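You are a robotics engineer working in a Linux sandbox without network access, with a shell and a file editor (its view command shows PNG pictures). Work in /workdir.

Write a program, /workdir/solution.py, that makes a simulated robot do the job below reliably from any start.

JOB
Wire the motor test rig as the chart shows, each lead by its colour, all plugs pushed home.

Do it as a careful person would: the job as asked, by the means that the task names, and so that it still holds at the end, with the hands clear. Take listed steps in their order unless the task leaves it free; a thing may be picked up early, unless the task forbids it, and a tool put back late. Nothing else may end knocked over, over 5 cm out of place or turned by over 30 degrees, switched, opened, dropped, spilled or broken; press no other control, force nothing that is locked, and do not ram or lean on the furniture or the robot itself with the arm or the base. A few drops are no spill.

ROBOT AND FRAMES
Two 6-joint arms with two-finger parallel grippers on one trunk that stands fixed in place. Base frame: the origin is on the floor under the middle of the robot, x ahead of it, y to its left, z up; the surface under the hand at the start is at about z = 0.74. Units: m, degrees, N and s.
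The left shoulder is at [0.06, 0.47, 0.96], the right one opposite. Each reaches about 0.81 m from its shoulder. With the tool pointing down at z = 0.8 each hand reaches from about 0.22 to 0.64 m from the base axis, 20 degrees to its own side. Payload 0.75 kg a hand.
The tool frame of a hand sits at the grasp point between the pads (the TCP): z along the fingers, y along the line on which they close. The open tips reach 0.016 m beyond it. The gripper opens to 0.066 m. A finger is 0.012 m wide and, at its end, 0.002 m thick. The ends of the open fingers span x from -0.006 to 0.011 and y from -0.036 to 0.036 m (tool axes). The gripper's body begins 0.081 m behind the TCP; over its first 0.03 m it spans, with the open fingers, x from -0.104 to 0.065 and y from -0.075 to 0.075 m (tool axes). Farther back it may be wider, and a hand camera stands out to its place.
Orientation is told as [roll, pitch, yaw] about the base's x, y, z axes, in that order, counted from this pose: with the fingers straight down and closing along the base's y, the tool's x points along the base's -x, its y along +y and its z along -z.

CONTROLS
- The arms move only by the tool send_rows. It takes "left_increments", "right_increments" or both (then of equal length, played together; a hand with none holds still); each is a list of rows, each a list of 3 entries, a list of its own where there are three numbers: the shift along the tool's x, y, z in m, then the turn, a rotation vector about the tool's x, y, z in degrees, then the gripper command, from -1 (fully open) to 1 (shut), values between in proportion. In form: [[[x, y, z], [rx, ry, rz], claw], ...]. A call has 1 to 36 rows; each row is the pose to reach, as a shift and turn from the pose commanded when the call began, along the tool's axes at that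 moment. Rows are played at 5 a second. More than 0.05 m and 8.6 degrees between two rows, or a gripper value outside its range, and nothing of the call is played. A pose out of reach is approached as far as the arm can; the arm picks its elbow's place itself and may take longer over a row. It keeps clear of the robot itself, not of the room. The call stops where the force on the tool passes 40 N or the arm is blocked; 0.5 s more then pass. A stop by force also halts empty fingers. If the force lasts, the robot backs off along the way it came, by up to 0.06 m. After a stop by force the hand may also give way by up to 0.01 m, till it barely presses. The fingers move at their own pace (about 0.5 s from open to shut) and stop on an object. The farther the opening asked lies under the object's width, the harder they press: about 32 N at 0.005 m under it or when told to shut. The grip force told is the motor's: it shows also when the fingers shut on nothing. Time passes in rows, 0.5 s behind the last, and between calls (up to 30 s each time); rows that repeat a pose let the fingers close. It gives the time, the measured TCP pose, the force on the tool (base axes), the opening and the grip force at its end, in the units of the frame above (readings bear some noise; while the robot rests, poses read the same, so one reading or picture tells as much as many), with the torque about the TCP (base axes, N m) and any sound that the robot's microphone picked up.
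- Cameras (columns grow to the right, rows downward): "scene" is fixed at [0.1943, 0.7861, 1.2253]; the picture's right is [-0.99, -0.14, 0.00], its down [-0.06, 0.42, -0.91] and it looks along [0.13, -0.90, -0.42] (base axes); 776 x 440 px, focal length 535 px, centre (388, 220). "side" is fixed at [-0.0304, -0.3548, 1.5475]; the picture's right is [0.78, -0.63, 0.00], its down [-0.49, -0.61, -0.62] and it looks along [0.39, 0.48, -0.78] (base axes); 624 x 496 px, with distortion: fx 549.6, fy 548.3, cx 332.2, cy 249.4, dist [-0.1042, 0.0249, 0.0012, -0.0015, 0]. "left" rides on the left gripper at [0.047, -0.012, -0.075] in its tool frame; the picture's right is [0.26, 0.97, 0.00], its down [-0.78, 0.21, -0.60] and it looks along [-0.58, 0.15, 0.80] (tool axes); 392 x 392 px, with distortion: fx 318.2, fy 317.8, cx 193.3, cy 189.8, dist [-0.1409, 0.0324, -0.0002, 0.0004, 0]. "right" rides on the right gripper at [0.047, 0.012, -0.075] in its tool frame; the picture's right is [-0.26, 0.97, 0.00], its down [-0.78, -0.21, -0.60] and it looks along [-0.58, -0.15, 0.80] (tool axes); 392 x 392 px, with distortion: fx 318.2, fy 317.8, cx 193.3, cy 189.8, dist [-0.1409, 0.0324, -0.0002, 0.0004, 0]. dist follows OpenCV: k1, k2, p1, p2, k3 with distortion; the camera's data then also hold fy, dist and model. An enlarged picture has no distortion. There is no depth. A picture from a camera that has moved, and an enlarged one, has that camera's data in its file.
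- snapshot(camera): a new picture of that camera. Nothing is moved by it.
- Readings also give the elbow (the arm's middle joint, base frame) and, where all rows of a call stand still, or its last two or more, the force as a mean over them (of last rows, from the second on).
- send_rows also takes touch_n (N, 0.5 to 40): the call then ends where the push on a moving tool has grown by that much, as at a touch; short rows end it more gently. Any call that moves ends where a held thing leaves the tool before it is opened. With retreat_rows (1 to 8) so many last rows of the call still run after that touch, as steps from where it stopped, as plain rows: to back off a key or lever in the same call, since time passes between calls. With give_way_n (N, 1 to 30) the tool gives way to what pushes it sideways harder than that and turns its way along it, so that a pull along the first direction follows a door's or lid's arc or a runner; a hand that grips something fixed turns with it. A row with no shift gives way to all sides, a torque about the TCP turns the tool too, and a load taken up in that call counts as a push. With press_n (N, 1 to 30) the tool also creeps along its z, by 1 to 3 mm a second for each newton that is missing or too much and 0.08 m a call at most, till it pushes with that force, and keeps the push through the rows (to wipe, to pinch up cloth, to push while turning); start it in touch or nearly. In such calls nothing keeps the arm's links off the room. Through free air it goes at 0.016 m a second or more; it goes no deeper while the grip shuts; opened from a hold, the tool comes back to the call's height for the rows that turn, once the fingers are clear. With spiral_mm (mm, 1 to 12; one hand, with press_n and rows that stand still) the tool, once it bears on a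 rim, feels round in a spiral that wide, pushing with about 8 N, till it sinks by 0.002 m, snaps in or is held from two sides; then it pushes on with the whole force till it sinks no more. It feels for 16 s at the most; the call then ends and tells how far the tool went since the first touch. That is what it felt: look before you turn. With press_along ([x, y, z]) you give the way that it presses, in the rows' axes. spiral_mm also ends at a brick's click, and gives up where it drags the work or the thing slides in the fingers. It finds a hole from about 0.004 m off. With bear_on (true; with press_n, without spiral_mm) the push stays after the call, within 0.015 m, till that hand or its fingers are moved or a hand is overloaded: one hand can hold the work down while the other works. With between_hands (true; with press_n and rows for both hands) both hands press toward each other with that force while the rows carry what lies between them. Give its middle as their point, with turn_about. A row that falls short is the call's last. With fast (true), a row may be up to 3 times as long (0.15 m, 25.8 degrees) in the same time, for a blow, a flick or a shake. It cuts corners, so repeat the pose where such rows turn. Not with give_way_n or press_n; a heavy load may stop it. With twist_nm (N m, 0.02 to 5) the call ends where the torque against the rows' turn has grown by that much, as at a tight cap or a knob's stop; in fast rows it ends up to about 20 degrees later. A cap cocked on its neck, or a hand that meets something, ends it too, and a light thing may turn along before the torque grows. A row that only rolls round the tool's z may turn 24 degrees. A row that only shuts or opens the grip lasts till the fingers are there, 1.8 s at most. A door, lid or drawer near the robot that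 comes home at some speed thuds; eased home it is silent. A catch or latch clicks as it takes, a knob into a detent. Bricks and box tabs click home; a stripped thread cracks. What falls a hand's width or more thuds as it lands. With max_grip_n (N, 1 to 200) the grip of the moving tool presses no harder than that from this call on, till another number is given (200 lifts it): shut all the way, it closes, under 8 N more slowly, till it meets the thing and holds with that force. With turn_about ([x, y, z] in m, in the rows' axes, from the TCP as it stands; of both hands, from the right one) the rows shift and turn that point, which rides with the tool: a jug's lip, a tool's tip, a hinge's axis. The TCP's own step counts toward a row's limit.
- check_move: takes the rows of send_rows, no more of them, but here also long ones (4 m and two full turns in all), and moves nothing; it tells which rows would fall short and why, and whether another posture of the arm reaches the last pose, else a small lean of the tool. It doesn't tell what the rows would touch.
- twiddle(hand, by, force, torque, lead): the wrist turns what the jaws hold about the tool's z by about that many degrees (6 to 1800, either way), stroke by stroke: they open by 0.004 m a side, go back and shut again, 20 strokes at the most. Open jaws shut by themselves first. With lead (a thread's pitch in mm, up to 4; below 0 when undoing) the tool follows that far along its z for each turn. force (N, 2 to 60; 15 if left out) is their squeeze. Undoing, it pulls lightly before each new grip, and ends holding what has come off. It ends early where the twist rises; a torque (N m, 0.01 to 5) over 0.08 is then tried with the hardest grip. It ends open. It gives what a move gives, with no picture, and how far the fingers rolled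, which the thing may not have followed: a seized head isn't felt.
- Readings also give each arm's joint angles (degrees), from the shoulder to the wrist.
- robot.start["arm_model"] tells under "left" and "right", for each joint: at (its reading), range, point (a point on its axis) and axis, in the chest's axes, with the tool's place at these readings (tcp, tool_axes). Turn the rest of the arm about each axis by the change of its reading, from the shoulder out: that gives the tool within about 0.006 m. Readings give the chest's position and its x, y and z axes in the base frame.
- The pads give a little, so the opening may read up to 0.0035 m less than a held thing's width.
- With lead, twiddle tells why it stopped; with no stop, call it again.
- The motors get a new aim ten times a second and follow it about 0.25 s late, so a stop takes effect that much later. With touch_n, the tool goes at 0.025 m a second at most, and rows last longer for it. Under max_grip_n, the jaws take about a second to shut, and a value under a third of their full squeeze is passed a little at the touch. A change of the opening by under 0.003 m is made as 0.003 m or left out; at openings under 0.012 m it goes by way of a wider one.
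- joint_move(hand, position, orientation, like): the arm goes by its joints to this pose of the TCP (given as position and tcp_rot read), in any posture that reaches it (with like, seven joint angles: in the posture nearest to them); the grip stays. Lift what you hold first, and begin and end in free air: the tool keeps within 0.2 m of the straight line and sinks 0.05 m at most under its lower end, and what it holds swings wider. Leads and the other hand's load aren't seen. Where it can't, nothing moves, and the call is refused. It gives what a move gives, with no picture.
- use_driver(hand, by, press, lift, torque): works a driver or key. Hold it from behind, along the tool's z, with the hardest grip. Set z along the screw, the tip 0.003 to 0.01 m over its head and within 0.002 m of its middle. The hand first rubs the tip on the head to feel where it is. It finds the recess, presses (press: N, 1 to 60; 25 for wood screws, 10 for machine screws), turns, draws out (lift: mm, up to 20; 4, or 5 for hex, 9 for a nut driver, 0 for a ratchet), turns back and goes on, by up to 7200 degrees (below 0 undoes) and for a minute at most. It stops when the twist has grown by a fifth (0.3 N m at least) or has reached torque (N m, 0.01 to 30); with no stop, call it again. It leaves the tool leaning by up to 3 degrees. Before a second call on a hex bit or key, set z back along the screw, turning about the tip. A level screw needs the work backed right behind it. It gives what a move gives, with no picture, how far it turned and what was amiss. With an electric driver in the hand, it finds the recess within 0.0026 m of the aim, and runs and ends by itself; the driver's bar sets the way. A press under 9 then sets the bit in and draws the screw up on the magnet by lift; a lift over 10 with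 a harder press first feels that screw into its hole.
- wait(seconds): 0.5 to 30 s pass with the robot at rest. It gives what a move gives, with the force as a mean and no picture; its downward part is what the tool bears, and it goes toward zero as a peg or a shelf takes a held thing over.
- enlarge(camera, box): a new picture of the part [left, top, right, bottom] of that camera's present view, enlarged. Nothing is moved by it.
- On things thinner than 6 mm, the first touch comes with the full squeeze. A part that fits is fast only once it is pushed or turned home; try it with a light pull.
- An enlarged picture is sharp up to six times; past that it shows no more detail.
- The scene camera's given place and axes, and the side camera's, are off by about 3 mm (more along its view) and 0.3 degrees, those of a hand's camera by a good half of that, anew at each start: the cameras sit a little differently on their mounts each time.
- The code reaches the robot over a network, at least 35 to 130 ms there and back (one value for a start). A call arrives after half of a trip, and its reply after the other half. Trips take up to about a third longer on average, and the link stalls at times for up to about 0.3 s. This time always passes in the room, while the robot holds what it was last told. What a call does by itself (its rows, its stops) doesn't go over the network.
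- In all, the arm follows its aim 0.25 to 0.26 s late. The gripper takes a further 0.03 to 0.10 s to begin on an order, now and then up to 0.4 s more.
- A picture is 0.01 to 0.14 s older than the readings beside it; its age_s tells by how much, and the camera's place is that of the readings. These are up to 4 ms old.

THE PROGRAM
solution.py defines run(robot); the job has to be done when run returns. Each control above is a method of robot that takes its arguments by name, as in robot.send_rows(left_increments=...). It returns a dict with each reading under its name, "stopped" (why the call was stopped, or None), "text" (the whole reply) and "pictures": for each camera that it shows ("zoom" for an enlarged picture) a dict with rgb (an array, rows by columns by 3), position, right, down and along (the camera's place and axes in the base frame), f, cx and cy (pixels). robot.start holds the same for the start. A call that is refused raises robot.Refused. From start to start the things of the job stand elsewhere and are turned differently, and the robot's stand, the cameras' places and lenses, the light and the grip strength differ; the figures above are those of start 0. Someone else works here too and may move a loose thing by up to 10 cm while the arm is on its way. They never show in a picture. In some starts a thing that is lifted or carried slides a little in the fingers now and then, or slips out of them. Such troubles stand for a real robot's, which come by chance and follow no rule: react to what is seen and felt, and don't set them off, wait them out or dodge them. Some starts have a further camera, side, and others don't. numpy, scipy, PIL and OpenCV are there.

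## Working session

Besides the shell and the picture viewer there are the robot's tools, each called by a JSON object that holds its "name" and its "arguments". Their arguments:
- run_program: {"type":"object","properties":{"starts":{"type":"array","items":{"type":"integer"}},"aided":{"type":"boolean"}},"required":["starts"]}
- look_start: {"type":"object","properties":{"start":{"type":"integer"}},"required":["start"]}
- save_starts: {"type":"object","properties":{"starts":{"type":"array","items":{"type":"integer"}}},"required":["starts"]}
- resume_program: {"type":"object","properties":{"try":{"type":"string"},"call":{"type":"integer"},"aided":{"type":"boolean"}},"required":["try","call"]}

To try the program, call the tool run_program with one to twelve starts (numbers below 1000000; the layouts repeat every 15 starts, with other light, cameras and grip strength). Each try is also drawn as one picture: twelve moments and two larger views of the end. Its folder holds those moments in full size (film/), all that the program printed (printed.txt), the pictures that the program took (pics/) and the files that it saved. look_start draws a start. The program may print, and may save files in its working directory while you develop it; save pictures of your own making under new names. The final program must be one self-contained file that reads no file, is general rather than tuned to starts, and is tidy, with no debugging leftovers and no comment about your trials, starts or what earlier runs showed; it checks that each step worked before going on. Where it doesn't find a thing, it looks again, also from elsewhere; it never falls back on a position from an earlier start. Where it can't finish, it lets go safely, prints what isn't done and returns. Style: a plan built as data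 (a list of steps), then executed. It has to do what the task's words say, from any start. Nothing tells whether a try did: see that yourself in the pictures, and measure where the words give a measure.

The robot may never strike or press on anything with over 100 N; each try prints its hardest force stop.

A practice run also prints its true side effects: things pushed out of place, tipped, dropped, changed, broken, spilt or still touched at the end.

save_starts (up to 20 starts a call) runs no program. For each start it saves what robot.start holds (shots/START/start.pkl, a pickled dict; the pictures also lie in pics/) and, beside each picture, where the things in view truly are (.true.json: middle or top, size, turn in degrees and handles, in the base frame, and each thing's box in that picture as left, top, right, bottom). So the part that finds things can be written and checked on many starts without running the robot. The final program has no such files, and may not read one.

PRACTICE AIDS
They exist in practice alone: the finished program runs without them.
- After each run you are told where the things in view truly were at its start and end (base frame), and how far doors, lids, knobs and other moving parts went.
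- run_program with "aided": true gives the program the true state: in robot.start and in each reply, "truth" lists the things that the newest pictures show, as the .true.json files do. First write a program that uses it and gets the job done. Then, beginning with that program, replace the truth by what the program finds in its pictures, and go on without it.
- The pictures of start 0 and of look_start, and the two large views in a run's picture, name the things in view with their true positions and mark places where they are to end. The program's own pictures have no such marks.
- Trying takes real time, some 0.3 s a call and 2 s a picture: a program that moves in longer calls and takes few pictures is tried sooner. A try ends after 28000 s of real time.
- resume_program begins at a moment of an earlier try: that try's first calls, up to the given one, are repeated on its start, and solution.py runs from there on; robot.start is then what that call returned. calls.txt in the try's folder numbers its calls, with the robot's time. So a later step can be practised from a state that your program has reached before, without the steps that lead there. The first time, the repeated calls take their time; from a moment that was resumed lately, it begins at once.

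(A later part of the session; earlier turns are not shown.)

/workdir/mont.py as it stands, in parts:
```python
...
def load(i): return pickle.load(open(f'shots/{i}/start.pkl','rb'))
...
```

```bash
cd /workdir && cat t6.py; echo ------; cat t7.py; echo -----; cat an6.py; echo ----; cat lay.py; cat grid.py
```

```text
def grip_pose(tilt, along=-0.003):
    """The tool's pose in the frame of a plug that it takes from the table."""
    return level(along, 0, -PLUG_HALF + 0.002 + 0.005 * abs(np.sin(tilt))) @ leaning(tilt) @ frame(-FINGER_TIP)


def fit_plug(view, guess, spread, screens, tries=1):
    """The plug's pose in the camera's frame, near a guess with this spread in its own axes, or None."""
    covariance = np.diag(np.square(spread))
    starts = np.random.default_rng(1).normal(size=(tries, 6)) * spread
    starts[0], best = 0, None
    for start in starts:
        result = fit(view, PLUG_SHAPES, lambda six: [guess @ twist(*six)] * 3, np.zeros(6), covariance,
                     [*screens, (PLUG_CORD, guess)], 0.0006, start)
        if best is None or share_found(result) > share_found(best):
            best = result
        if share_found(best) > 0.85:
            break
    return guess @ twist(*best.state), best


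LYING = np.array([0.004, 0.004, 0.002, 2 * DEG, 2 * DEG, 5 * DEG])
HELD = np.array([0.003, 0.0005, 0.002, 1.5 * DEG, 5 * DEG, 2 * DEG])


def truth_plugs(robot, colour):
    out = []
    for t in robot.truth["things"] if isinstance(robot.truth, dict) else robot.truth:
        if t["name"] == colour + " banana plug":
            out.append(level(*t["centre"], (t["yaw"] + 90) * DEG) @ level(-0.003, 0, 0))
    return out


def go(arm, bench, *goals, **options):
    return arm.follow([bench.reading_for(arm, g) for g in goals], **options)


def survey(robot):
    arms = [Arm(robot, "left"), Arm(robot, "right")]
    for arm in arms:
        arm.follow([level(0.24, 0.38 * arm.side, 0.97) @ leaning(5 * DEG)])
        arm.find_mount()
    views = [View(robot.snapshot(camera=c)["pictures"][c]) for c in ("scene", "side") if c in robot.start["pictures"]]
    row, score = find_row(views)
    return arms, Bench(arms, row)


def calibrate(arm, bench):
    own = 1 - arm.side
    for index, back, y, z, tilt, yaw in ((own, .14, 0, .13, 25, 0), (own, .09, -.02, .07, 30, 0), (1, .15, .09, .12, 30, -10), (1, .11, .04, .07, 33, 0)):
        go(arm, bench, bench.box(index) @ level(-back, y * arm.side, z, yaw * DEG * arm.side) @ leaning(tilt * DEG))
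        bench.sight(arm, arm.look(), tries=12)


def pick(robot, arm, bench, plug, tilt):
    grip = grip_pose(tilt)
    arm.claw = 1 - 2 * 0.024 / WIDEST
    up = lambda pose: frame((0, 0, max(0, bench.table + 0.09 - pose[2, 3]))) @ pose
    go(arm, bench, up(bench.tool(arm)), up(plug @ grip @ level(0, 0, -0.06)), plug @ grip @ level(0, 0, -0.06))
    for back in (0.022, 0):
        view = arm.look()
        bench.sight(arm, view)
        camera = bench.camera(arm, view)
        view = arm.look((inv(camera) @ plug)[:3, 3], 200)
        camera = bench.camera(arm, view)
        seen, res = fit_plug(view, inv(camera) @ plug, LYING, arm.fingers(), 3)
        log("plug moved by", six(gap(plug, camera @ seen)), "z", mm((camera @ seen)[2, 3] - bench.table), "sd", six(np.sqrt(np.diag(res.covariance))))
        plug = camera @ seen
        plug = level(*plug[:3, 3], yaw_of(plug))
        goal = plug @ grip @ level(0, 0, -back)
        go(arm, bench, goal, stride=0.008)
        log("  off", six(gap(goal, bench.tool(arm))), "force", arm.force)
    arm.set_opening(0)
    held = inv(bench.tool(arm)) @ plug
    log("width", arm.width, "force", arm.force)
    go(arm, bench, frame((0, 0, 0.035)) @ bench.tool(arm), stride=0.01)
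    guess = inv(grip)
    view = arm.look((inv(arm.mount) @ guess)[:3, 3], 200)
    seen, res = fit_plug(view, inv(arm.mount) @ guess, HELD, arm.fingers(), 3)
    log("held", six(gap(np.eye(4), grip @ arm.mount @ seen)), "sd", six(np.sqrt(np.diag(res.covariance))), "expected", six(gap(np.eye(4), grip @ held)))
    return arm.mount @ seen, grip


def stage(robot, arm, bench, held, grip, name):
    def goal_at(back):
        return bench.socket(name) @ level(-PLUG_TIP - back, 0, 0) @ inv(held)
    def off():
        return gap(np.eye(4), inv(bench.socket(name)) @ bench.tool(arm) @ held @ level(PLUG_TIP, 0, 0))
    up = lambda pose: frame((0, 0, max(0, bench.table + 0.07 - pose[2, 3]))) @ pose
    go(arm, bench, up(bench.tool(arm)), up(goal_at(0.035)), goal_at(0.03))
    for back in (0.012, 0.004, None):
        screens = [(s, inv(arm.mount) @ held) for s in PLUG_SHAPES + [PLUG_CORD]]
        bench.sight(arm, arm.look(), screens)
        log("whole off", six(off()))
        view = arm.look((inv(arm.mount) @ held @ level(0.015, 0, 0))[:3, 3], 200)
        seen, res = fit_plug(view, inv(arm.mount) @ held, HELD / 2, arm.fingers())
        held = arm.mount @ seen
        log("held", six(gap(np.eye(4), grip @ held)))
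        screens = [(s, inv(arm.mount) @ held) for s in PLUG_SHAPES + [PLUG_CORD]]
        bench.sight(arm, view, screens)
        log("zoom off", six(off()), "force", arm.force)
        if back:
            go(arm, bench, goal_at(back), stride=0.008)
    return held, off


def run(robot):
    arms, bench = survey(robot)
    arm = arms[0]
    plugs = truth_plugs(robot, "red")
    calibrate(arm, bench)
    plug = max(plugs, key=lambda p: p[1, 3])
    held, grip = pick(robot, arm, bench, plug, 30 * DEG)
    held, off = stage(robot, arm, bench, held, grip, "+12 V")
    axis = (inv(bench.tool(arm)) @ bench.socket("+12 V"))[:3, 0]
    go(arm, bench, bench.socket("+12 V") @ level(-PLUG_TIP + 0.003, 0, 0) @ inv(held), stride=0.004)
    log("entered", six(off()), arm.force)
    arm.look()
    for force in (5, 10, 15, 20, 25, 30):
        r = arm.send([[[0, 0, 0], [0, 0, 0], 1]] * 8, press_n=force, press_along=axis.tolist())
        log("press", force, six(off()), arm.force, {k: v for k, v in r.items() if k not in ("pictures", "text", "truth") and not k.startswith("right")})
        arm.look()
    log(r["text"])
    arm.set_opening(0.024)
    log("opened", six(off()), arm.force)
    arm.look()
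    arm.follow([arm.pose @ level(0, 0, -0.06)])
    arm.look()
    log("socket", bench.socket("+12 V")[:3, 3], truth_plugs(robot, "red"))
------


def grip_pose(tilt, along=-0.003):
    """The tool's pose in the frame of a plug that it takes from the table."""
    return level(along, 0, -PLUG_HALF + 0.002 + 0.005 * abs(np.sin(tilt))) @ leaning(tilt) @ frame(-FINGER_TIP)


def fit_plug(view, guess, spread, screens, tries=1):
    """The plug's pose in the camera's frame, near a guess with this spread in its own axes, or None."""
    covariance = np.diag(np.square(spread))
    starts = np.random.default_rng(1).normal(size=(tries, 6)) * spread
    starts[0], best = 0, None
    for start in starts:
        result = fit(view, PLUG_SHAPES, lambda six: [guess @ twist(*six)] * 3, np.zeros(6), covariance,
                     [*screens, (PLUG_CORD, guess)], 0.0006, start)
        if best is None or share_found(result) > share_found(best):
            best = result
        if share_found(best) > 0.85:
            break
    return guess @ twist(*best.state), best


LYING = np.array([0.004, 0.004, 0.002, 2 * DEG, 2 * DEG, 5 * DEG])
HELD = np.array([0.003, 0.0005, 0.002, 1.5 * DEG, 5 * DEG, 2 * DEG])


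def truth_plugs(robot, colour):
    out = []
    for t in robot.truth["things"] if isinstance(robot.truth, dict) else robot.truth:
        if t["name"] == colour + " banana plug":
            out.append(level(*t["centre"], (t["yaw"] + 90) * DEG) @ level(-0.003, 0, 0))
    return out


def go(arm, bench, *goals, **options):
    return arm.follow([bench.reading_for(arm, g) for g in goals], **options)


def survey(robot):
    arms = [Arm(robot, "left"), Arm(robot, "right")]
    for arm in arms:
        arm.follow([level(0.24, 0.38 * arm.side, 0.97) @ leaning(5 * DEG)])
        arm.find_mount()
    views = [View(robot.snapshot(camera=c)["pictures"][c]) for c in ("scene", "side") if c in robot.start["pictures"]]
    row, score = find_row(views)
    return arms, Bench(arms, row)


def calibrate(arm, bench):
    own = 1 - arm.side
    for index, back, y, z, tilt, yaw in ((own, .14, 0, .13, 25, 0), (own, .09, -.02, .07, 30, 0), (1, .15, .09, .12, 30, -10), (1, .11, .04, .07, 33, 0)):
        go(arm, bench, bench.box(index) @ level(-back, y * arm.side, z, yaw * DEG * arm.side) @ leaning(tilt * DEG))
        bench.sight(arm, arm.look(), tries=12)


def pick(robot, arm, bench, plug, tilt):
    grip = grip_pose(tilt)
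    arm.claw = 1 - 2 * 0.024 / WIDEST
    up = lambda pose: frame((0, 0, max(0, bench.table + 0.09 - pose[2, 3]))) @ pose
    go(arm, bench, up(bench.tool(arm)), up(plug @ grip @ level(0, 0, -0.06)), plug @ grip @ level(0, 0, -0.06))
    for back in (0.022, 0):
        view = arm.look()
        bench.sight(arm, view)
        camera = bench.camera(arm, view)
        view = arm.look((inv(camera) @ plug)[:3, 3], 200)
        camera = bench.camera(arm, view)
        seen, res = fit_plug(view, inv(camera) @ plug, LYING, arm.fingers(), 3)
        log("plug moved by", six(gap(plug, camera @ seen)), "z", mm((camera @ seen)[2, 3] - bench.table), "sd", six(np.sqrt(np.diag(res.covariance))))
        plug = camera @ seen
        plug = level(*plug[:3, 3], yaw_of(plug))
        goal = plug @ grip @ level(0, 0, -back)
        go(arm, bench, goal, stride=0.008)
        log("  off", six(gap(goal, bench.tool(arm))), "force", arm.force)
    arm.set_opening(0)
    held = inv(bench.tool(arm)) @ plug
    log("width", arm.width, "force", arm.force)
    go(arm, bench, frame((0, 0, 0.035)) @ bench.tool(arm), stride=0.01)
    guess = inv(grip)
    view = arm.look((inv(arm.mount) @ guess)[:3, 3], 200)
    seen, res = fit_plug(view, inv(arm.mount) @ guess, HELD, arm.fingers(), 3)
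    log("held", six(gap(np.eye(4), grip @ arm.mount @ seen)), "sd", six(np.sqrt(np.diag(res.covariance))), "expected", six(gap(np.eye(4), grip @ held)))
    return arm.mount @ seen, grip


def stage(robot, arm, bench, held, grip, name):
    def goal_at(back):
        return bench.socket(name) @ level(-PLUG_TIP - back, 0, 0) @ inv(held)
    def off():
        return gap(np.eye(4), inv(bench.socket(name)) @ bench.tool(arm) @ held @ level(PLUG_TIP, 0, 0))
    up = lambda pose: frame((0, 0, max(0, bench.table + 0.07 - pose[2, 3]))) @ pose
    go(arm, bench, up(bench.tool(arm)), up(goal_at(0.035)), goal_at(0.03))
    for back in (0.012, 0.004, None):
        screens = [(s, inv(arm.mount) @ held) for s in PLUG_SHAPES + [PLUG_CORD]]
        bench.sight(arm, arm.look(), screens)
        log("whole off", six(off()))
        view = arm.look((inv(arm.mount) @ held @ level(0.015, 0, 0))[:3, 3], 200)
        seen, res = fit_plug(view, inv(arm.mount) @ held, HELD / 2, arm.fingers())
        held = arm.mount @ seen
        log("held", six(gap(np.eye(4), grip @ held)))
        screens = [(s, inv(arm.mount) @ held) for s in PLUG_SHAPES + [PLUG_CORD]]
        bench.sight(arm, view, screens)
        log("zoom off", six(off()), "force", arm.force)
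        if back:
            go(arm, bench, goal_at(back), stride=0.008)
    return held, off


def run(robot):
    arms, bench = survey(robot)
    data = []
    for arm in arms:
        calibrate(arm, bench)
        for y in (.04, .15, .27):
            go(arm, bench, bench.box(1) @ level(-.17, y * arm.side, 0.17) @ leaning(-10 * DEG))
            v = arm.look()
            ok = bench.sight(arm, v)
            log(arm.name, y, ok is not None, "ease %.0f" % (arm.ease(arm.pose) / DEG))
            data.append(dict(rgb=v.rgb, camera=bench.camera(arm, v), mount=arm.mount, name=arm.name, truth=robot.truth))
        arm.follow([level(0.24, 0.38 * arm.side, 0.97) @ leaning(5 * DEG)])
    pickle.dump((data, bench.state), open("scan.pkl", "wb"))
-----
from lib import *
import pickle,sys,glob,time
from grid import grid
rows=pickle.load(open('rows.pkl','rb'))
ims=[]
for run in sys.argv[1:]:
    st=pickle.load(open(run+'/log.pkl','rb'))['start']
    if '006' in run:
        Z=[(n,np.load(f'{run}/top_{n}_{y}.npz')) for n in ('left','right') for y in (8,22)]
        data=[dict(name=n,rgb=z['rgb'],camera=z['camera'],mount=z['mount']) for n,z in Z]; state=Z[-1][1]['state']
    else: data,state=pickle.load(open(run+'/scan.pkl','rb'))
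    class R: start=st
    arms={n:Arm(R,n) for n in ('left','right')}; bench=Bench(list(arms.values()),(0,0,0)); bench.state=state
    top=TopView(); t=time.time(); mos=np.zeros(top.points.shape); 
    for d in data:
        arm=arms[d['name']]; arm.mount=d['mount']; v=View(dict(st['pictures'][arm.name],rgb=d['rgb'])); cam=inv(bench.rig)@d['camera']
        top.add(v,cam,arm.fingers()+[(s,inv(cam)@bench.box(k)) for k,s in enumerate(BOX_SHAPES)]); mos+=top.last[0]*top.last[1][...,None]
    mos=(mos/np.maximum(top.weight,1)[...,None])[...,::-1].astype(np.uint8)
    cls=sum(top.map(c)[...,None]*np.array(k) for c,k in dict(red=(0,0,255),yellow=(0,255,255),blue=(255,80,0),black=(255,255,255)).items()).clip(0,255).astype(np.uint8)
    cls[top.weight==0]=60
    truth=rows[int(run.split('start')[1])%15][1]; out=[]
    for c in CHART:
        T=[inv(bench.rig)@level(*t['centre'],(t['yaw']+90)*DEG)@level(-.003,0,0) for t in truth if t['name']==c+' banana plug']
        o=[]
        for p,s in top.plugs(c,3):
            g=min((gap(t,p) for t in T),key=lambda g:norm(g[:3])); o.append('%.2f(%d,%d,%d)'%(s,g[0]*1e3,g[1]*1e3,g[5]/DEG))
        out.append(c[:3]+' '+' '.join(o))
    print(run[5:],' | '.join(out),'%.1fs'%(time.time()-t))
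    f=lambda a: np.ascontiguousarray(a.transpose(1,0,2)[::-1,::-1])
    ims+=[f(cls)]
grid(ims,'v/a.png',3,250)
----
from lib import *
import pickle,json,glob
from grid import grid
COL={'red':(40,40,220),'black':(20,20,20),'blue':(220,80,30),'yellow':(0,190,220)}
def draw(row,things,name,scale=750):
    im=np.full((int(.42*scale),int(.85*scale),3),235,np.uint8)
    T=inv(level(row[0],row[1],0,row[2]))
    def px(p): q=carried(T,np.r_[p[:2],0]); return (int((.425-q[1])*scale),int((.08-q[0])*scale))
    def pr(x,y): return (int((.425-y)*scale),int((.08-x)*scale))
    for b in BOXES: cv2.rectangle(im,pr(0,b.along_row-b.width/2),pr(.075,b.along_row+b.width/2),b.rgb[::-1],-1)
    for c,(a,b) in CHART.items():
        ys=[BOXES[SOCKETS[s][0]].along_row+SOCKETS[s][1] for s in (a,b)]
        d=np.sqrt(.125**2-((ys[0]-ys[1])/2)**2)
        cv2.polylines(im,[np.array([pr(0,ys[0]),pr(-.05,ys[0]),pr(-.05-d,np.mean(ys)),pr(-.05,ys[1]),pr(0,ys[1])])],False,tuple(int(.35*v+.65*235) for v in COL[c]),1)
    for t in things:
        c=t['name'].split()[0]
        if 'banana' in t['name']:
            P=level(*t['centre'],(t['yaw']+90)*DEG)
            cv2.line(im,px(carried(P,np.array([-.018,0,0]))),px(carried(P,np.array([.012,0,0]))),COL[c],7)
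            cv2.line(im,px(carried(P,np.array([-.14,0,0]))),px(carried(P,np.array([.028,0,0]))),COL[c],2)
    cv2.putText(im,'%s x%.3f y%.3f'%(name,row[0],row[1]),(4,im.shape[0]-6),0,.55,(0,0,0),1)
    cv2.rectangle(im,(0,0),im.shape[1::-1],(0,0,0),1)
    return im
if __name__=='__main__':
    ims=[];rows={}
    for s in range(15):
        st=pickle.load(open(f'shots/{s}/start.pkl','rb'))
        row,sc=find_row([View(st['pictures'][c]) for c in ('scene','side') if c in st['pictures']])
        things={}
        for f in glob.glob(f'shots/{s}/pics/*.true.json'):
            for t in json.load(open(f))['things']: things[(t['name'],tuple(t['centre']))]=t
        rows[s]=(row,list(things.values()))
        ims.append(draw((row[0],row[1],0),things.values(),s))
    pickle.dump(rows,open('rows.pkl','wb'))
    grid(ims,'v/a.png',3,ims[0].shape[0])
import sys, numpy as np, cv2
def grid(ims,out,cols=3,h=392,names=None):
    t=[]
    for i,im in enumerate(ims):
        im=cv2.resize(im,(int(im.shape[1]*h/im.shape[0]),h),interpolation=cv2.INTER_AREA if im.shape[0]>h else cv2.INTER_CUBIC).copy()
        if names: cv2.putText(im,str(names[i]),(3,16),0,0.55,(255,0,255),2)
        t.append(im)
    rows=[np.hstack(t[i:i+cols]) for i in range(0,len(t),cols)]
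    W=max(r.shape[1] for r in rows)
    cv2.imwrite(out,np.vstack([np.pad(r,((0,0),(0,W-r.shape[1]),(0,0))) for r in rows]))
if __name__=='__main__':
    out,cols,h=sys.argv[1],int(sys.argv[2]),int(sys.argv[3]); f=sys.argv[4:]
    grid([cv2.imread(a) for a in f],out,cols,h,[a.split('/')[-1][:-4] for a in f])
```

```bash
cd /workdir && python3 lay.py && python3 -c "
import pickle
rows=pickle.load(open('rows.pkl','rb'))
for s,(r,t) in rows.items(): print(s, r.round(3), len([x for x in t if 'banana' in x['name']]))
print(rows[0][1])
"; ls runs; cat t5.py
```

```text
0 [0.465 0.04  0.   ] 8
1 [ 0.468  0.142 -0.026] 8
2 [ 0.525 -0.014 -0.044] 8
3 [0.471 0.016 0.009] 8
4 [ 0.477  0.058 -0.035] 8
5 [0.471 0.136 0.017] 8
6 [ 0.465  0.04  -0.017] 8
7 [ 0.516 -0.008  0.   ] 8
8 [0.465 0.004 0.   ] 8
9 [ 0.492  0.001 -0.044] 8
10 [ 0.516 -0.005  0.009] 8
11 [ 0.471 -0.062 -0.009] 8
12 [0.474 0.094 0.   ] 8
13 [ 0.474 -0.053 -0.044] 8
14 [ 0.519 -0.059  0.   ] 8
[{'name': 'black test lead', 'centre': [0.238, 0.041, 0.743], 'corners': [[0.186, 0.05, 0.742], [0.195, 0.009, 0.742], [0.312, 0.035, 0.746], [0.297, 0.085, 0.746]], 'top_z': 0.746}, {'name': 'black banana plug', 'centre': [0.322, 0.092, 0.746], 'size': [0.012, 0.012, 0.056], 'yaw': -74.0, 'tilt': 90, 'foot_top_z': [0.74, 0.752], 'box': [79, -22, 93, -1]}, {'name': 'black banana plug', 'centre': [0.337, 0.042, 0.746], 'size': [0.012, 0.012, 0.056], 'yaw': -74.0, 'tilt': 90, 'foot_top_z': [0.74, 0.752], 'box': [32, -20, 48, 3]}, {'name': 'red test lead', 'centre': [0.239, 0.265, 0.743], 'corners': [[0.186, 0.249, 0.742], [0.306, 0.232, 0.746], [0.311, 0.284, 0.746], [0.188, 0.286, 0.742]], 'top_z': 0.746, 'box': [216, -25, 274, 2]}, {'name': 'red banana plug', 'centre': [0.337, 0.282, 0.746], 'size': [0.012, 0.012, 0.056],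 'yaw': -95.0, 'tilt': 90, 'foot_top_z': [0.74, 0.752], 'box': [240, -1, 265, 50]}, {'name': 'red banana plug', 'centre': [0.332, 0.23, 0.746], 'size': [0.012, 0.012, 0.056], 'yaw': -95.0, 'tilt': 90, 'foot_top_z': [0.74, 0.752], 'box': [199, -18, 221, 34]}, {'name': 'yellow test lead', 'centre': [0.268, -0.193, 0.743], 'corners': [[0.212, -0.194, 0.742], [0.222, -0.227, 0.742], [0.343, -0.196, 0.746], [0.326, -0.146, 0.746]], 'top_z': 0.746}, {'name': 'yellow banana plug', 'centre': [0.351, -0.138, 0.746], 'size': [0.012, 0.012, 0.056], 'yaw': -72.0, 'tilt': 90, 'foot_top_z': [0.74, 0.752]}, {'name': 'yellow banana plug', 'centre': [0.367, -0.187, 0.746], 'size': [0.012, 0.012, 0.056], 'yaw': -72.0, 'tilt': 90, 'foot_top_z': [0.74, 0.752]}, {'name': 'blue test lead', 'centre': [0.29, -0.096, 0.743], 'corners': [[0.238, -0.104, 0.742], [0.255, -0.139, 0.742], [0.363, -0.084, 0.746], [0.338, -0.039, 0.746]], 'top_z': 0.746}, {'name': 'blue banana plug', 'centre': [0.36, -0.026, 0.746], 'size': [0.012, 0.012, 0.056], 'yaw': -61.0, 'tilt': 90, 'foot_top_z': [0.74, 0.752], 'box': [-13, -10, -5, 14]}, {'name': 'blue banana plug', 'centre': [0.386, -0.072, 0.746], 'size': [0.012, 0.012, 0.056], 'yaw': -61.0, 'tilt': 90, 'foot_top_z': [0.74, 0.752]}, {'name': 'wiring chart', 'centre': [0.668, 0.005, 0.873], 'size': [0.42, 0.193, 0.265], 'yaw': -90.0, 'tilt': 0, 'foot_top_z': [0.74, 1.005], 'box': [-22, 170, 157, 404]}, {'name': 'blue resistor block', 'centre': [0.362, -0.448, 0.765], 'size': [0.018, 0.032, 0.041], 'yaw': -90.0, 'tilt': 0, 'foot_top_z': [0.745, 0.786]}, {'name': 'transistor block', 'centre': [0.432, -0.448, 0.766], 'size': [0.018, 0.038, 0.042], 'yaw': -90.0, 'tilt': 0, 'foot_top_z': [0.745, 0.787]}]
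002_start0
003_start0
004_start0
004_start15
004_start30
005_start2
005_start4
006_start1
006_start13
006_start2
007_start0
008_start0
009_start0
010_start0
011_start0
012_start10
012_start11
012_start3
012_start5
012_start6
012_start8


def run(robot):
    arms = [Arm(robot, "left"), Arm(robot, "right")]
    for arm in arms:
        arm.follow([level(0.24, 0.38 * arm.side, 0.97) @ leaning(5 * DEG)])
        log(arm.name, arm.find_mount(), mm((arm.mount - arm.told_mount)[:3, 3]))
    views = [View(robot.snapshot(camera=c)["pictures"][c]) for c in ("scene", "side") if c in robot.start["pictures"]]
    row, score = find_row(views)
    log("row", row, score)
    bench = Bench(arms, row)
    for arm in arms:
        own = 1 - arm.side
        for index, back, y, z, tilt, yaw in ((own, .14, 0, .13, 25, 0), (own, .09, -.02, .07, 30, 0), (1, .15, .09, .12, 30, -10), (1, .11, .04, .07, 33, 0)):
            goal = bench.box(index) @ level(-back, y * arm.side, z, yaw * DEG * arm.side) @ leaning(tilt * DEG)
            r = bench.reading_for(arm, goal)
            arm.follow([r])
            ok = bench.sight(arm, arm.look(), tries=12)
            log(arm.name, "ease %.0f" % (arm.ease(goal) / DEG), six(gap(r, arm.pose)), ok is not None, "err", six(gap(arm.pose, bench.tool(arm))))
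        for x, y in ((-.2, .08), (-.2, .22)):
            goal = bench.box(1) @ level(x, y * arm.side, 0.19) @ leaning(-5 * DEG)
            arm.follow([bench.reading_for(arm, goal)])
            v = arm.look()
            ok = bench.sight(arm, v)
            pickle.dump(dict(pic=dict(rgb=v.rgb), view=v, camera=bench.camera(arm, v), screens=[(k, p) for k, (s, p) in enumerate(arm.fingers())], state=bench.state, truth=robot.truth), open("top_%s_%d.pkl" % (arm.name, y * 100), "wb")) if False else None
            log(arm.name, "ease %.0f" % (arm.ease(goal) / DEG), ok is not None, "err", six(gap(arm.pose, bench.tool(arm))))
            np.savez("top_%s_%d.npz" % (arm.name, y * 100), rgb=v.rgb, camera=bench.camera(arm, v), mount=arm.mount, state=bench.state)
        arm.follow([level(0.24, 0.38 * arm.side, 0.97) @ leaning(5 * DEG)])
    log("state", bench.state[:10], "\n", np.degrees(bench.state[10:16]), np.degrees(bench.state[22:28]))
    log("rel", [six(gap(np.eye(4), inv(bench.box(1)) @ bench.box(k))) for k in (0, 2)])
```

View /workdir/start0/pics/000_side.png

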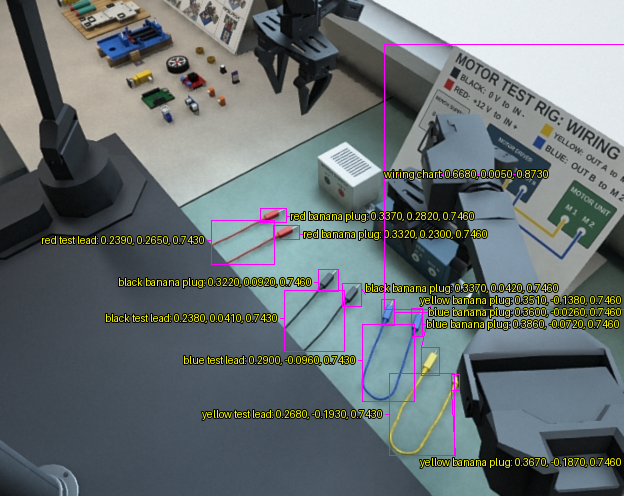

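View /workdir/v/a.png

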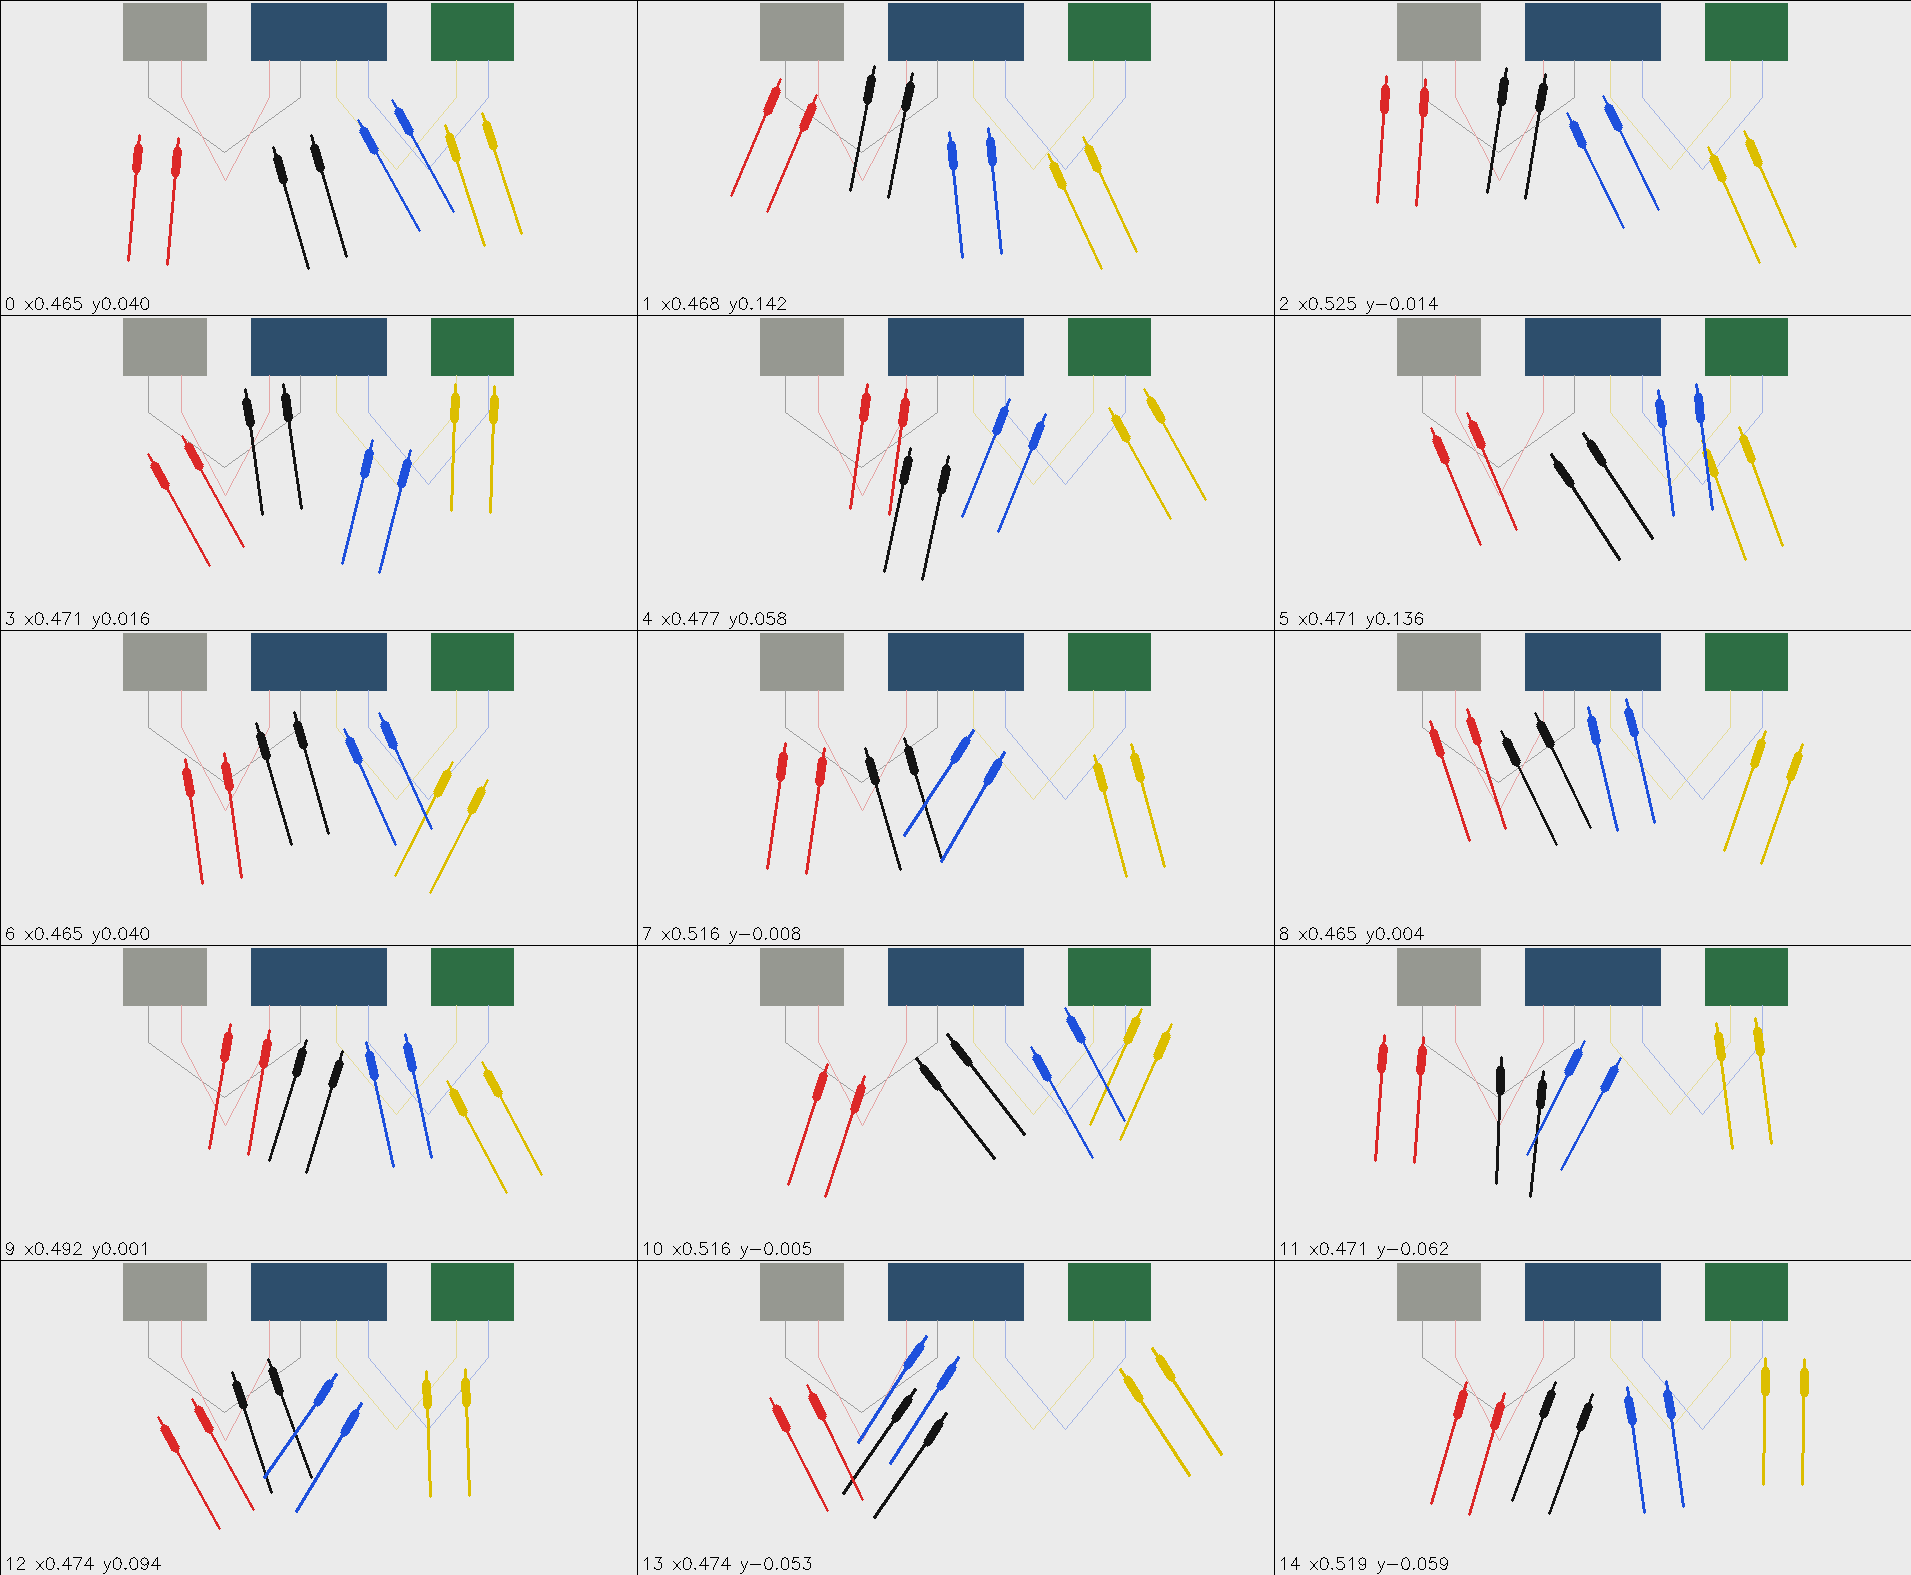

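```bash
cd /workdir && ls runs/011_start0 runs/011_start0/pics | head -50; grep -v "   fit" runs/011_start0/dev.txt | cut -c1-220 | tail -50
```

```text
runs/011_start0:
calls.txt
dev.txt
film
film.png
fits
log.pkl
pics
printed.txt
solution.py

runs/011_start0/pics:
000_left.json
000_left.png
000_right.json
000_right.png
000_scene.json
000_scene.png
000_side.json
000_side.png
002_left.json
002_left.png
005_right.json
005_right.png
006_scene.json
006_scene.png
007_side.json
007_side.png
009_left.json
009_left.png
012_left.json
012_left.png
014_left.json
014_left.png
016_left.json
016_left.png
019_left.json
019_left.png
020_zoom.json
020_zoom.png
022_left.json
022_left.png
023_zoom.json
023_zoom.png
028_zoom.json
028_zoom.png
029_zoom.json
029_zoom.png
031_zoom.json
031_zoom.png
[ 17    20s] plug moved by [-3.5 -3.4 -2.4] mm [ 0.1 -0.8 -0.8] deg z 4.7 sd [1.1 0.2 1.1] mm [1.3 0.8 0.3] deg
[ 18    22s]   off [ 0.5 -3.5  0.8] mm [-0.4 -0.1 -0.3] deg force [-2.   0.5  1.7]
[ 20    22s] plug moved by [1.5 1.  0.4] mm [-0.6 -1.   0.1] deg z 4.7 sd [0.8 0.2 0.7] mm [1.1 0.6 0.3] deg
[ 21    23s]   off [ 0.9 -2.5  0.6] mm [-0.6  0.   0.2] deg force [-5.1  3.3  7.4]
[ 22    25s] width 0.0108 force [-2.65  2.74  5.22]
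[ 24    27s] held [-1.7  0.4  0.1] mm [-0.2 -1.1 -0.2] deg sd [0.8 0.2 0.5] mm [1.2 0.6 0.3] deg expected [-3.   0.1 -0.4] mm [ 0.2  0.4 -0.4] deg
[ 25    27s] lifted [([0.341, 0.278, 0.785], -5.0, 91), ([0.332, 0.23, 0.746], -5.0, 90)] [[0.243, 0.266, 0.754]]
[ 27    29s] (0.335, 0.33, 0.035, 0) [([0.338, 0.329, 0.777], 0.0, 89), ([0.333, 0.23, 0.746], -14.0, 90)] [[0.243, 0.29, 0.752]]
[ 29    31s] (0.335, 0.38, 0.035, 0) [([0.337, 0.381, 0.778], 1.0, 89), ([0.332, 0.233, 0.746], -31.0, 90)] [[0.248, 0.323, 0.753]]
[ 31    33s] (0.38, 0.38, 0.035, 0) [([0.388, 0.381, 0.778], 0.0, 89), ([0.332, 0.235, 0.746], -44.0, 90)] [[0.279, 0.341, 0.753]]
[ 33    35s] (0.38, 0.33, 0.035, 0) [([0.385, 0.332, 0.776], 1.0, 89), ([0.332, 0.235, 0.746], -45.0, 90)] [[0.278, 0.324, 0.753]]
[ 35    37s] (0.38, 0.33, 0.07, 0) [([0.385, 0.332, 0.812], 0.0, 89), ([0.331, 0.234, 0.747], -43.0, 90)] [[0.281, 0.325, 0.768]]
[ 37    39s] (0.38, 0.33, 0.11, 0) [([0.384, 0.332, 0.851], 0.0, 89), ([0.327, 0.228, 0.748], -48.0, 90)] [[0.284, 0.326, 0.79]]
[ 39    41s] (0.38, 0.33, 0.15, 0) [([0.383, 0.332, 0.89], 0.0, 88), ([0.327, 0.226, 0.748], 216.0, 81)] [[0.29, 0.326, 0.815]]
[ 41    43s] (0.38, 0.33, 0.2, 0) [([0.383, 0.335, 0.941], 0.0, 88), ([0.33, 0.227, 0.751], 247.0, 70)] [[0.297, 0.322, 0.849]]
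[ 43    45s] (0.38, 0.33, 0.25, 0) [([0.383, 0.334, 0.992], 0.0, 89), ([0.327, 0.238, 0.759], 218.0, 49)] [[0.306, 0.32, 0.887]]
[ 45    48s] (0.38, 0.33, 0.15, 0) [([0.384, 0.334, 0.889], 1.0, 88), ([0.32, 0.398, 0.749], -16.0, 74)] [[0.286, 0.326, 0.828]]
[ 47    51s] (0.38, 0.33, 0.08, 0) [([0.384, 0.334, 0.82], 0.0, 89), ([0.32, 0.396, 0.746], 71.0, 90)] [[0.287, 0.317, 0.783]]
[ 49    53s] (0.38, 0.33, 0.035, 0) [([0.385, 0.331, 0.776], 0.0, 89), ([0.318, 0.401, 0.746], 86.0, 90)] [[0.295, 0.315, 0.751]]
```

```bash
cd /workdir && python3 -c "
import pickle
rows=pickle.load(open('rows.pkl','rb'))
for s in (5,13,7):
  for t in rows[s][1]:
    if 'lead' in t['name']: print(s,t['name'],t['corners'],t['top_z'])
"; ls runs/011_start0/film
```

```text
5 black test lead [[0.224, 0.097, 0.742], [0.244, 0.061, 0.742], [0.348, 0.119, 0.746], [0.32, 0.162, 0.746]] 0.746
5 red test lead [[0.241, 0.274, 0.742], [0.256, 0.241, 0.742], [0.37, 0.282, 0.746], [0.35, 0.33, 0.746]] 0.746
5 yellow test lead [[0.219, -0.08, 0.742], [0.231, -0.112, 0.742], [0.35, -0.078, 0.746], [0.332, -0.029, 0.746]] 0.746
5 blue test lead [[0.288, 0.014, 0.744], [0.295, -0.034, 0.748], [0.404, -0.01, 0.746], [0.398, 0.042, 0.746]] 0.748
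13 black test lead [[0.214, 0.066, 0.742], [0.305, -0.01, 0.746], [0.336, 0.032, 0.747], [0.241, 0.099, 0.742]] 0.747
13 red test lead [[0.212, 0.114, 0.743], [0.229, 0.078, 0.747], [0.338, 0.121, 0.746], [0.322, 0.169, 0.746]] 0.747
13 yellow test lead [[0.263, -0.377, 0.742], [0.282, -0.406, 0.742], [0.39, -0.346, 0.746], [0.362, -0.302, 0.746]] 0.746
13 blue test lead [[0.278, 0.041, 0.742], [0.378, -0.028, 0.746], [0.406, 0.016, 0.746], [0.302, 0.072, 0.742]] 0.746
7 black test lead [[0.275, 0.06, 0.742], [0.284, 0.019, 0.742], [0.4, 0.045, 0.747], [0.386, 0.096, 0.746]] 0.747
7 red test lead [[0.266, 0.196, 0.742], [0.385, 0.175, 0.746], [0.391, 0.226, 0.746], [0.269, 0.232, 0.742]] 0.746
7 yellow test lead [[0.261, -0.248, 0.742], [0.27, -0.282, 0.742], [0.391, -0.257, 0.746], [0.377, -0.207, 0.746]] 0.746
7 blue test lead [[0.289, 0.025, 0.746], [0.387, -0.046, 0.746], [0.417, -0.002, 0.746], [0.313, 0.056, 0.743]] 0.746
00_0s.png
01_6s.png
02_7s.png
03_12s.png
04_20s.png
05_25s.png
06_25s.png
07_31s.png
08_37s.png
09_43s.png
10_48s.png
11_53s.png
```

```bash
cd /workdir && for r in 008 009 010; do echo == $r; grep -v "   fit" runs/${r}_start0/dev.txt | cut -c1-200 | tail -32 | head -32 | grep -i -c snap; done; r=$(grep -l snap runs/0*/dev.txt | head -1); echo $r; grep -v "   fit" $r | cut -c1-190 | tail -36; sed -n '/^def run/,/development hooks/p' $(dirname $r)/solution.py
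```

```text
== 008
0
== 009
0
== 010
1
runs/010_start0/dev.txt
[ 17    19s] plug moved by [-3.1 -1.9 -2.5] mm [ 0.4 -1.  -0.4] deg z 4.5 sd [1.1 0.1 1. ] mm [1.3 0.8 0.3] deg
[ 18    22s]   off [ 1.1 -2.8  0.8] mm [-0.2 -0.1 -0.1] deg force [-2.3  0.9  1.9]
[ 20    22s] plug moved by [0.9 0.2 0.3] mm [-0.5 -1.   0. ] deg z 4.6 sd [0.9 0.2 0.7] mm [1.1 0.6 0.3] deg
[ 21    23s]   off [ 1.8 -3.5  1.4] mm [-0.5 -0.  -0.3] deg force [0.  1.8 1.2]
[ 22    25s] width 0.011 force [-1.13  0.74  1.45]
[ 24    26s] held [-2.8  0.4 -1.3] mm [-0.2 -1.5  0.7] deg sd [0.8 0.2 0.6] mm [1.1 0.6 0.4] deg expected [-3.   2.7 -1.4] mm [ 0.7  0.2 -0.6] deg
[ 26    29s] whole off [-30.1  -1.5  -1.8] mm [ 0.1  0.1 -0.4] deg
[ 27    29s] held [-2.7  0.5 -1.3] mm [-0.2 -1.6  0.7] deg
[ 27    29s] zoom off [-29.7  -1.7  -1.7] mm [ 0.1 -0.  -0.4] deg force [-1.2  1.4  1.4]
[ 29    30s] whole off [-12.5  -0.1  -0.7] mm [0.2 0.2 0.2] deg
[ 30    30s] held [-2.4  0.5 -1.4] mm [-0.1 -1.8  0.6] deg
[ 30    30s] zoom off [-12.2  -0.4  -0.8] mm [0.2 0.  0.1] deg force [-1.7  1.2  0.4]
[ 32    32s] whole off [-4.4 -1.  -0.4] mm [0.  0.1 0. ] deg
[ 33    32s] held [-2.2  0.6 -1.6] mm [-0.1 -2.   0.4] deg
[ 33    32s] zoom off [-4.2 -1.3 -0.6] mm [ 0.1 -0.1 -0.1] deg force [-1.8  0.5  0.1]
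[ 34    34s] entered [ 2.3 -1.2 -0.1] mm [-0.1  0.2 -0. ] deg [-2.   0.9  0.7]
[ 35    36s] push 0 [ 2.8 -1.2 -1. ] mm [-0.1  0.3 -0. ] deg [-2.8, 2.7, 0.8] [0.01, 0.02, 0.03] cmd [ 2.4  1.6 -1.3] mm [ 0.2 -0.1  0.2] deg
[ 37    37s] push 2 [ 4.4 -0.5 -1.2] mm [ 0.   0.5 -0.2] deg [-3.4, 1.3, -0.8] [0.02, 0.04, 0.0] cmd [ 4.  2. -0.] mm [-0.  -0.5  0.6] deg
[ 39    39s] push 4 [ 6.2 -0.6 -1.5] mm [ 0.1  0.3 -0.1] deg [-5.7, 2.0, 0.1] [0.0, 0.03, -0.02] cmd [6.7 3.5 1.8] mm [-0.2 -0.6  0.7] deg
[ 41    41s] push 6 [ 7.4 -0.4 -1.4] mm [ 0.   0.2 -0.3] deg [-8.3, 1.5, 1.1] [-0.02, 0.13, 0.02] cmd [9.9 4.5 3.1] mm [-0.2 -0.7  1.1] deg
[ 43    42s] push 8 [10.2 -0.6 -1.3] mm [ 0.1  0.1 -0.6] deg [-6.3, -0.7, -4.5] [0.0, 0.26, -0.03] cmd [10.9  5.9  4.4] mm [-0.4 -0.8  1.6] deg
[ 45    44s] push 10 [12.2 -0.3 -1.3] mm [ 0.2  0.1 -0.2] deg [-11.3, -0.4, -2.5] [-0.05, 0.16, -0.05] cmd [14.4  7.3  5.8] mm [-0.5 -1.1  1.5] deg
[ 47    46s] push 13 [13.  -0.3 -1.4] mm [ 0.2  0.2 -0.3] deg [-15.6, 2.2, -0.1] [0.01, 0.19, 0.02] cmd [19.6  9.4  7.8] mm [-0.6 -1.5  1.8] deg
[ 49    47s] push 16 [13.4 -0.5 -1.6] mm [ 0.4  0.6 -0.4] deg [-20.0, 4.4, 0.9] [0.0, 0.16, 0.03] cmd [23.9 11.8  9.9] mm [-0.9 -2.2  2.2] deg
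[ 51    49s] push 19 [13.5 -0.4 -1.5] mm [ 0.4  0.6 -0.4] deg [-22.3, 3.6, 1.9] [0.11, 0.19, 0.05] cmd [28.4 14.  11.8] mm [-1.1 -2.6  2.5] deg
[ 53    50s] TEXT ['heard: snap']
[ 53    50s] push 22 [17.8 -0.4 -1.3] mm [ 0.2  0.1 -0.3] deg [-20.6, 0.6, -2.7] [-0.01, 0.23, 0.04] cmd [28.2 16.3 14. ] mm [-1.  -2.5  2.7] deg
[ 55    52s] push 25 [18.  -0.3 -1.5] mm [ 0.3  0.5 -0.3] deg [-28.2, 2.8, 0.5] [0.06, 0.21, 0.07] cmd [36.1 18.9 16.3] mm [-1.2 -3.2  3. ] deg
[ 57    54s] push 28 [18.1 -0.2 -1.4] mm [ 0.3  0.6 -0.4] deg [-31.3, 3.5, 1.3] [0.1, 0.21, 0.14] cmd [40.3 21.2 18.3] mm [-1.3 -3.7  3.4] deg
[ 59    55s] push 31 [18.2 -0.2 -1.6] mm [ 0.1  0.6 -0.1] deg [-35.8, 4.7, 2.3] [0.08, 0.33, 0.11] cmd [44.2 23.9 20.7] mm [-1.2 -4.1  3.5] deg
[ 61    57s] push 10 [18.  -0.2 -1.7] mm [0.3 0.4 0.2] deg [-16.4, 2.1, 1.8] [0.04, 0.09, 0.06] cmd [16.8  7.5  6.2] mm [-0.6 -1.3  1. ] deg
[ 63    59s] push 0 [17.9 -0.6 -1.9] mm [0.3 0.5 0.1] deg [-6.7, 2.5, 5.5] [0.12, -0.11, 0.11] cmd [ 2.9  0.8 -0.5] mm [-0.2 -0.2  0.1] deg
[ 65    60s] opened [19.1 -1.6 -1.5] mm [ 0.1  0.4 -0. ] deg [-2.51  1.19  1.35]
[ 67    61s] socket [0.4587 0.222  0.773 ] [array([0.447, 0.223, 0.774]), array([0.4332, 0.2139, 0.746 ])]
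def run(robot):
    arms, bench = survey(robot)
    arm = arms[0]
    plugs = truth_plugs(robot, "red")
    calibrate(arm, bench)
    plug = max(plugs, key=lambda p: p[1, 3])
    held, grip = pick(robot, arm, bench, plug, 30 * DEG)
    held, off = stage(robot, arm, bench, held, grip, "+12 V")
    K = np.array([83, 290, 228, 55, 105, 21.])
    axis = (arm.pose @ inv(bench.tool(arm)) @ bench.socket("+12 V"))[:3, 0]
    go(arm, bench, bench.socket("+12 V") @ level(-PLUG_TIP + 0.002, 0, 0) @ inv(held), stride=0.004)
    log("entered", six(off()), arm.force)
    cmd = arm.aim(arm.pose, arm.angles, arm.lag)
    start = bench.reading_for(arm, bench.socket("+12 V") @ level(-PLUG_TIP, 0, 0) @ inv(held))
    for force in (0, 2, 4, 6, 8, 10, 13, 16, 19, 22, 25, 28, 31, 10, 0):
        depth = gap(start, arm.pose)[:3] @ axis
        goal = frame(axis * (depth + 0.001)) @ start
        q = arm.solve(goal, arm.angles)
        J = arm.chain(q)[1]
        tip = (goal @ held @ level(PLUG_TIP, 0, 0))[:3, 3] - goal[:3, 3]
        dq = J.T @ np.r_[axis * force, np.cross(tip, axis * force)] / K
        way = np.linalg.solve(J, np.r_[axis * 0.004, 0, 0, 0])
        new = arm.chain(q + dq + 0.8 * PLAY * np.tanh(way / (0.1 * DEG)))[0]
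        s = gap(np.eye(4), inv(cmd) @ new)
        r = arm.send([[(s[:3]*k).tolist(), np.degrees(s[3:]*k).tolist(), 1] for k in (.33,.66,1,1,1)])
        cmd = arm.pose if r["stopped"] else new
        log("push", force, six(off()), r["left_contact_force"], r["left_ft_torque"], "cmd", six(gap(arm.pose, cmd)))
        arm.look((inv(arm.mount) @ held @ level(0.015, 0, 0))[:3, 3], 130)
    arm.set_opening(0.024)
    log("opened", six(off()), arm.force)
    arm.follow([arm.pose @ level(0, 0, -0.06)])
    arm.look()
    log("socket", bench.socket("+12 V")[:3, 3], [p[:3, 3] for p in truth_plugs(robot, "red")])


# ======== development hooks (not part of the final program)
def run(robot):
    try:
        _run(_Spy(robot))
    except Exception:
        log(traceback.format_exc()); print(traceback.format_exc()[-600:])
    finally:
        pickle.dump(dict(start={a: b for a, b in robot.start.items()}, log=_LOG), open("log.pkl", "wb"))
```

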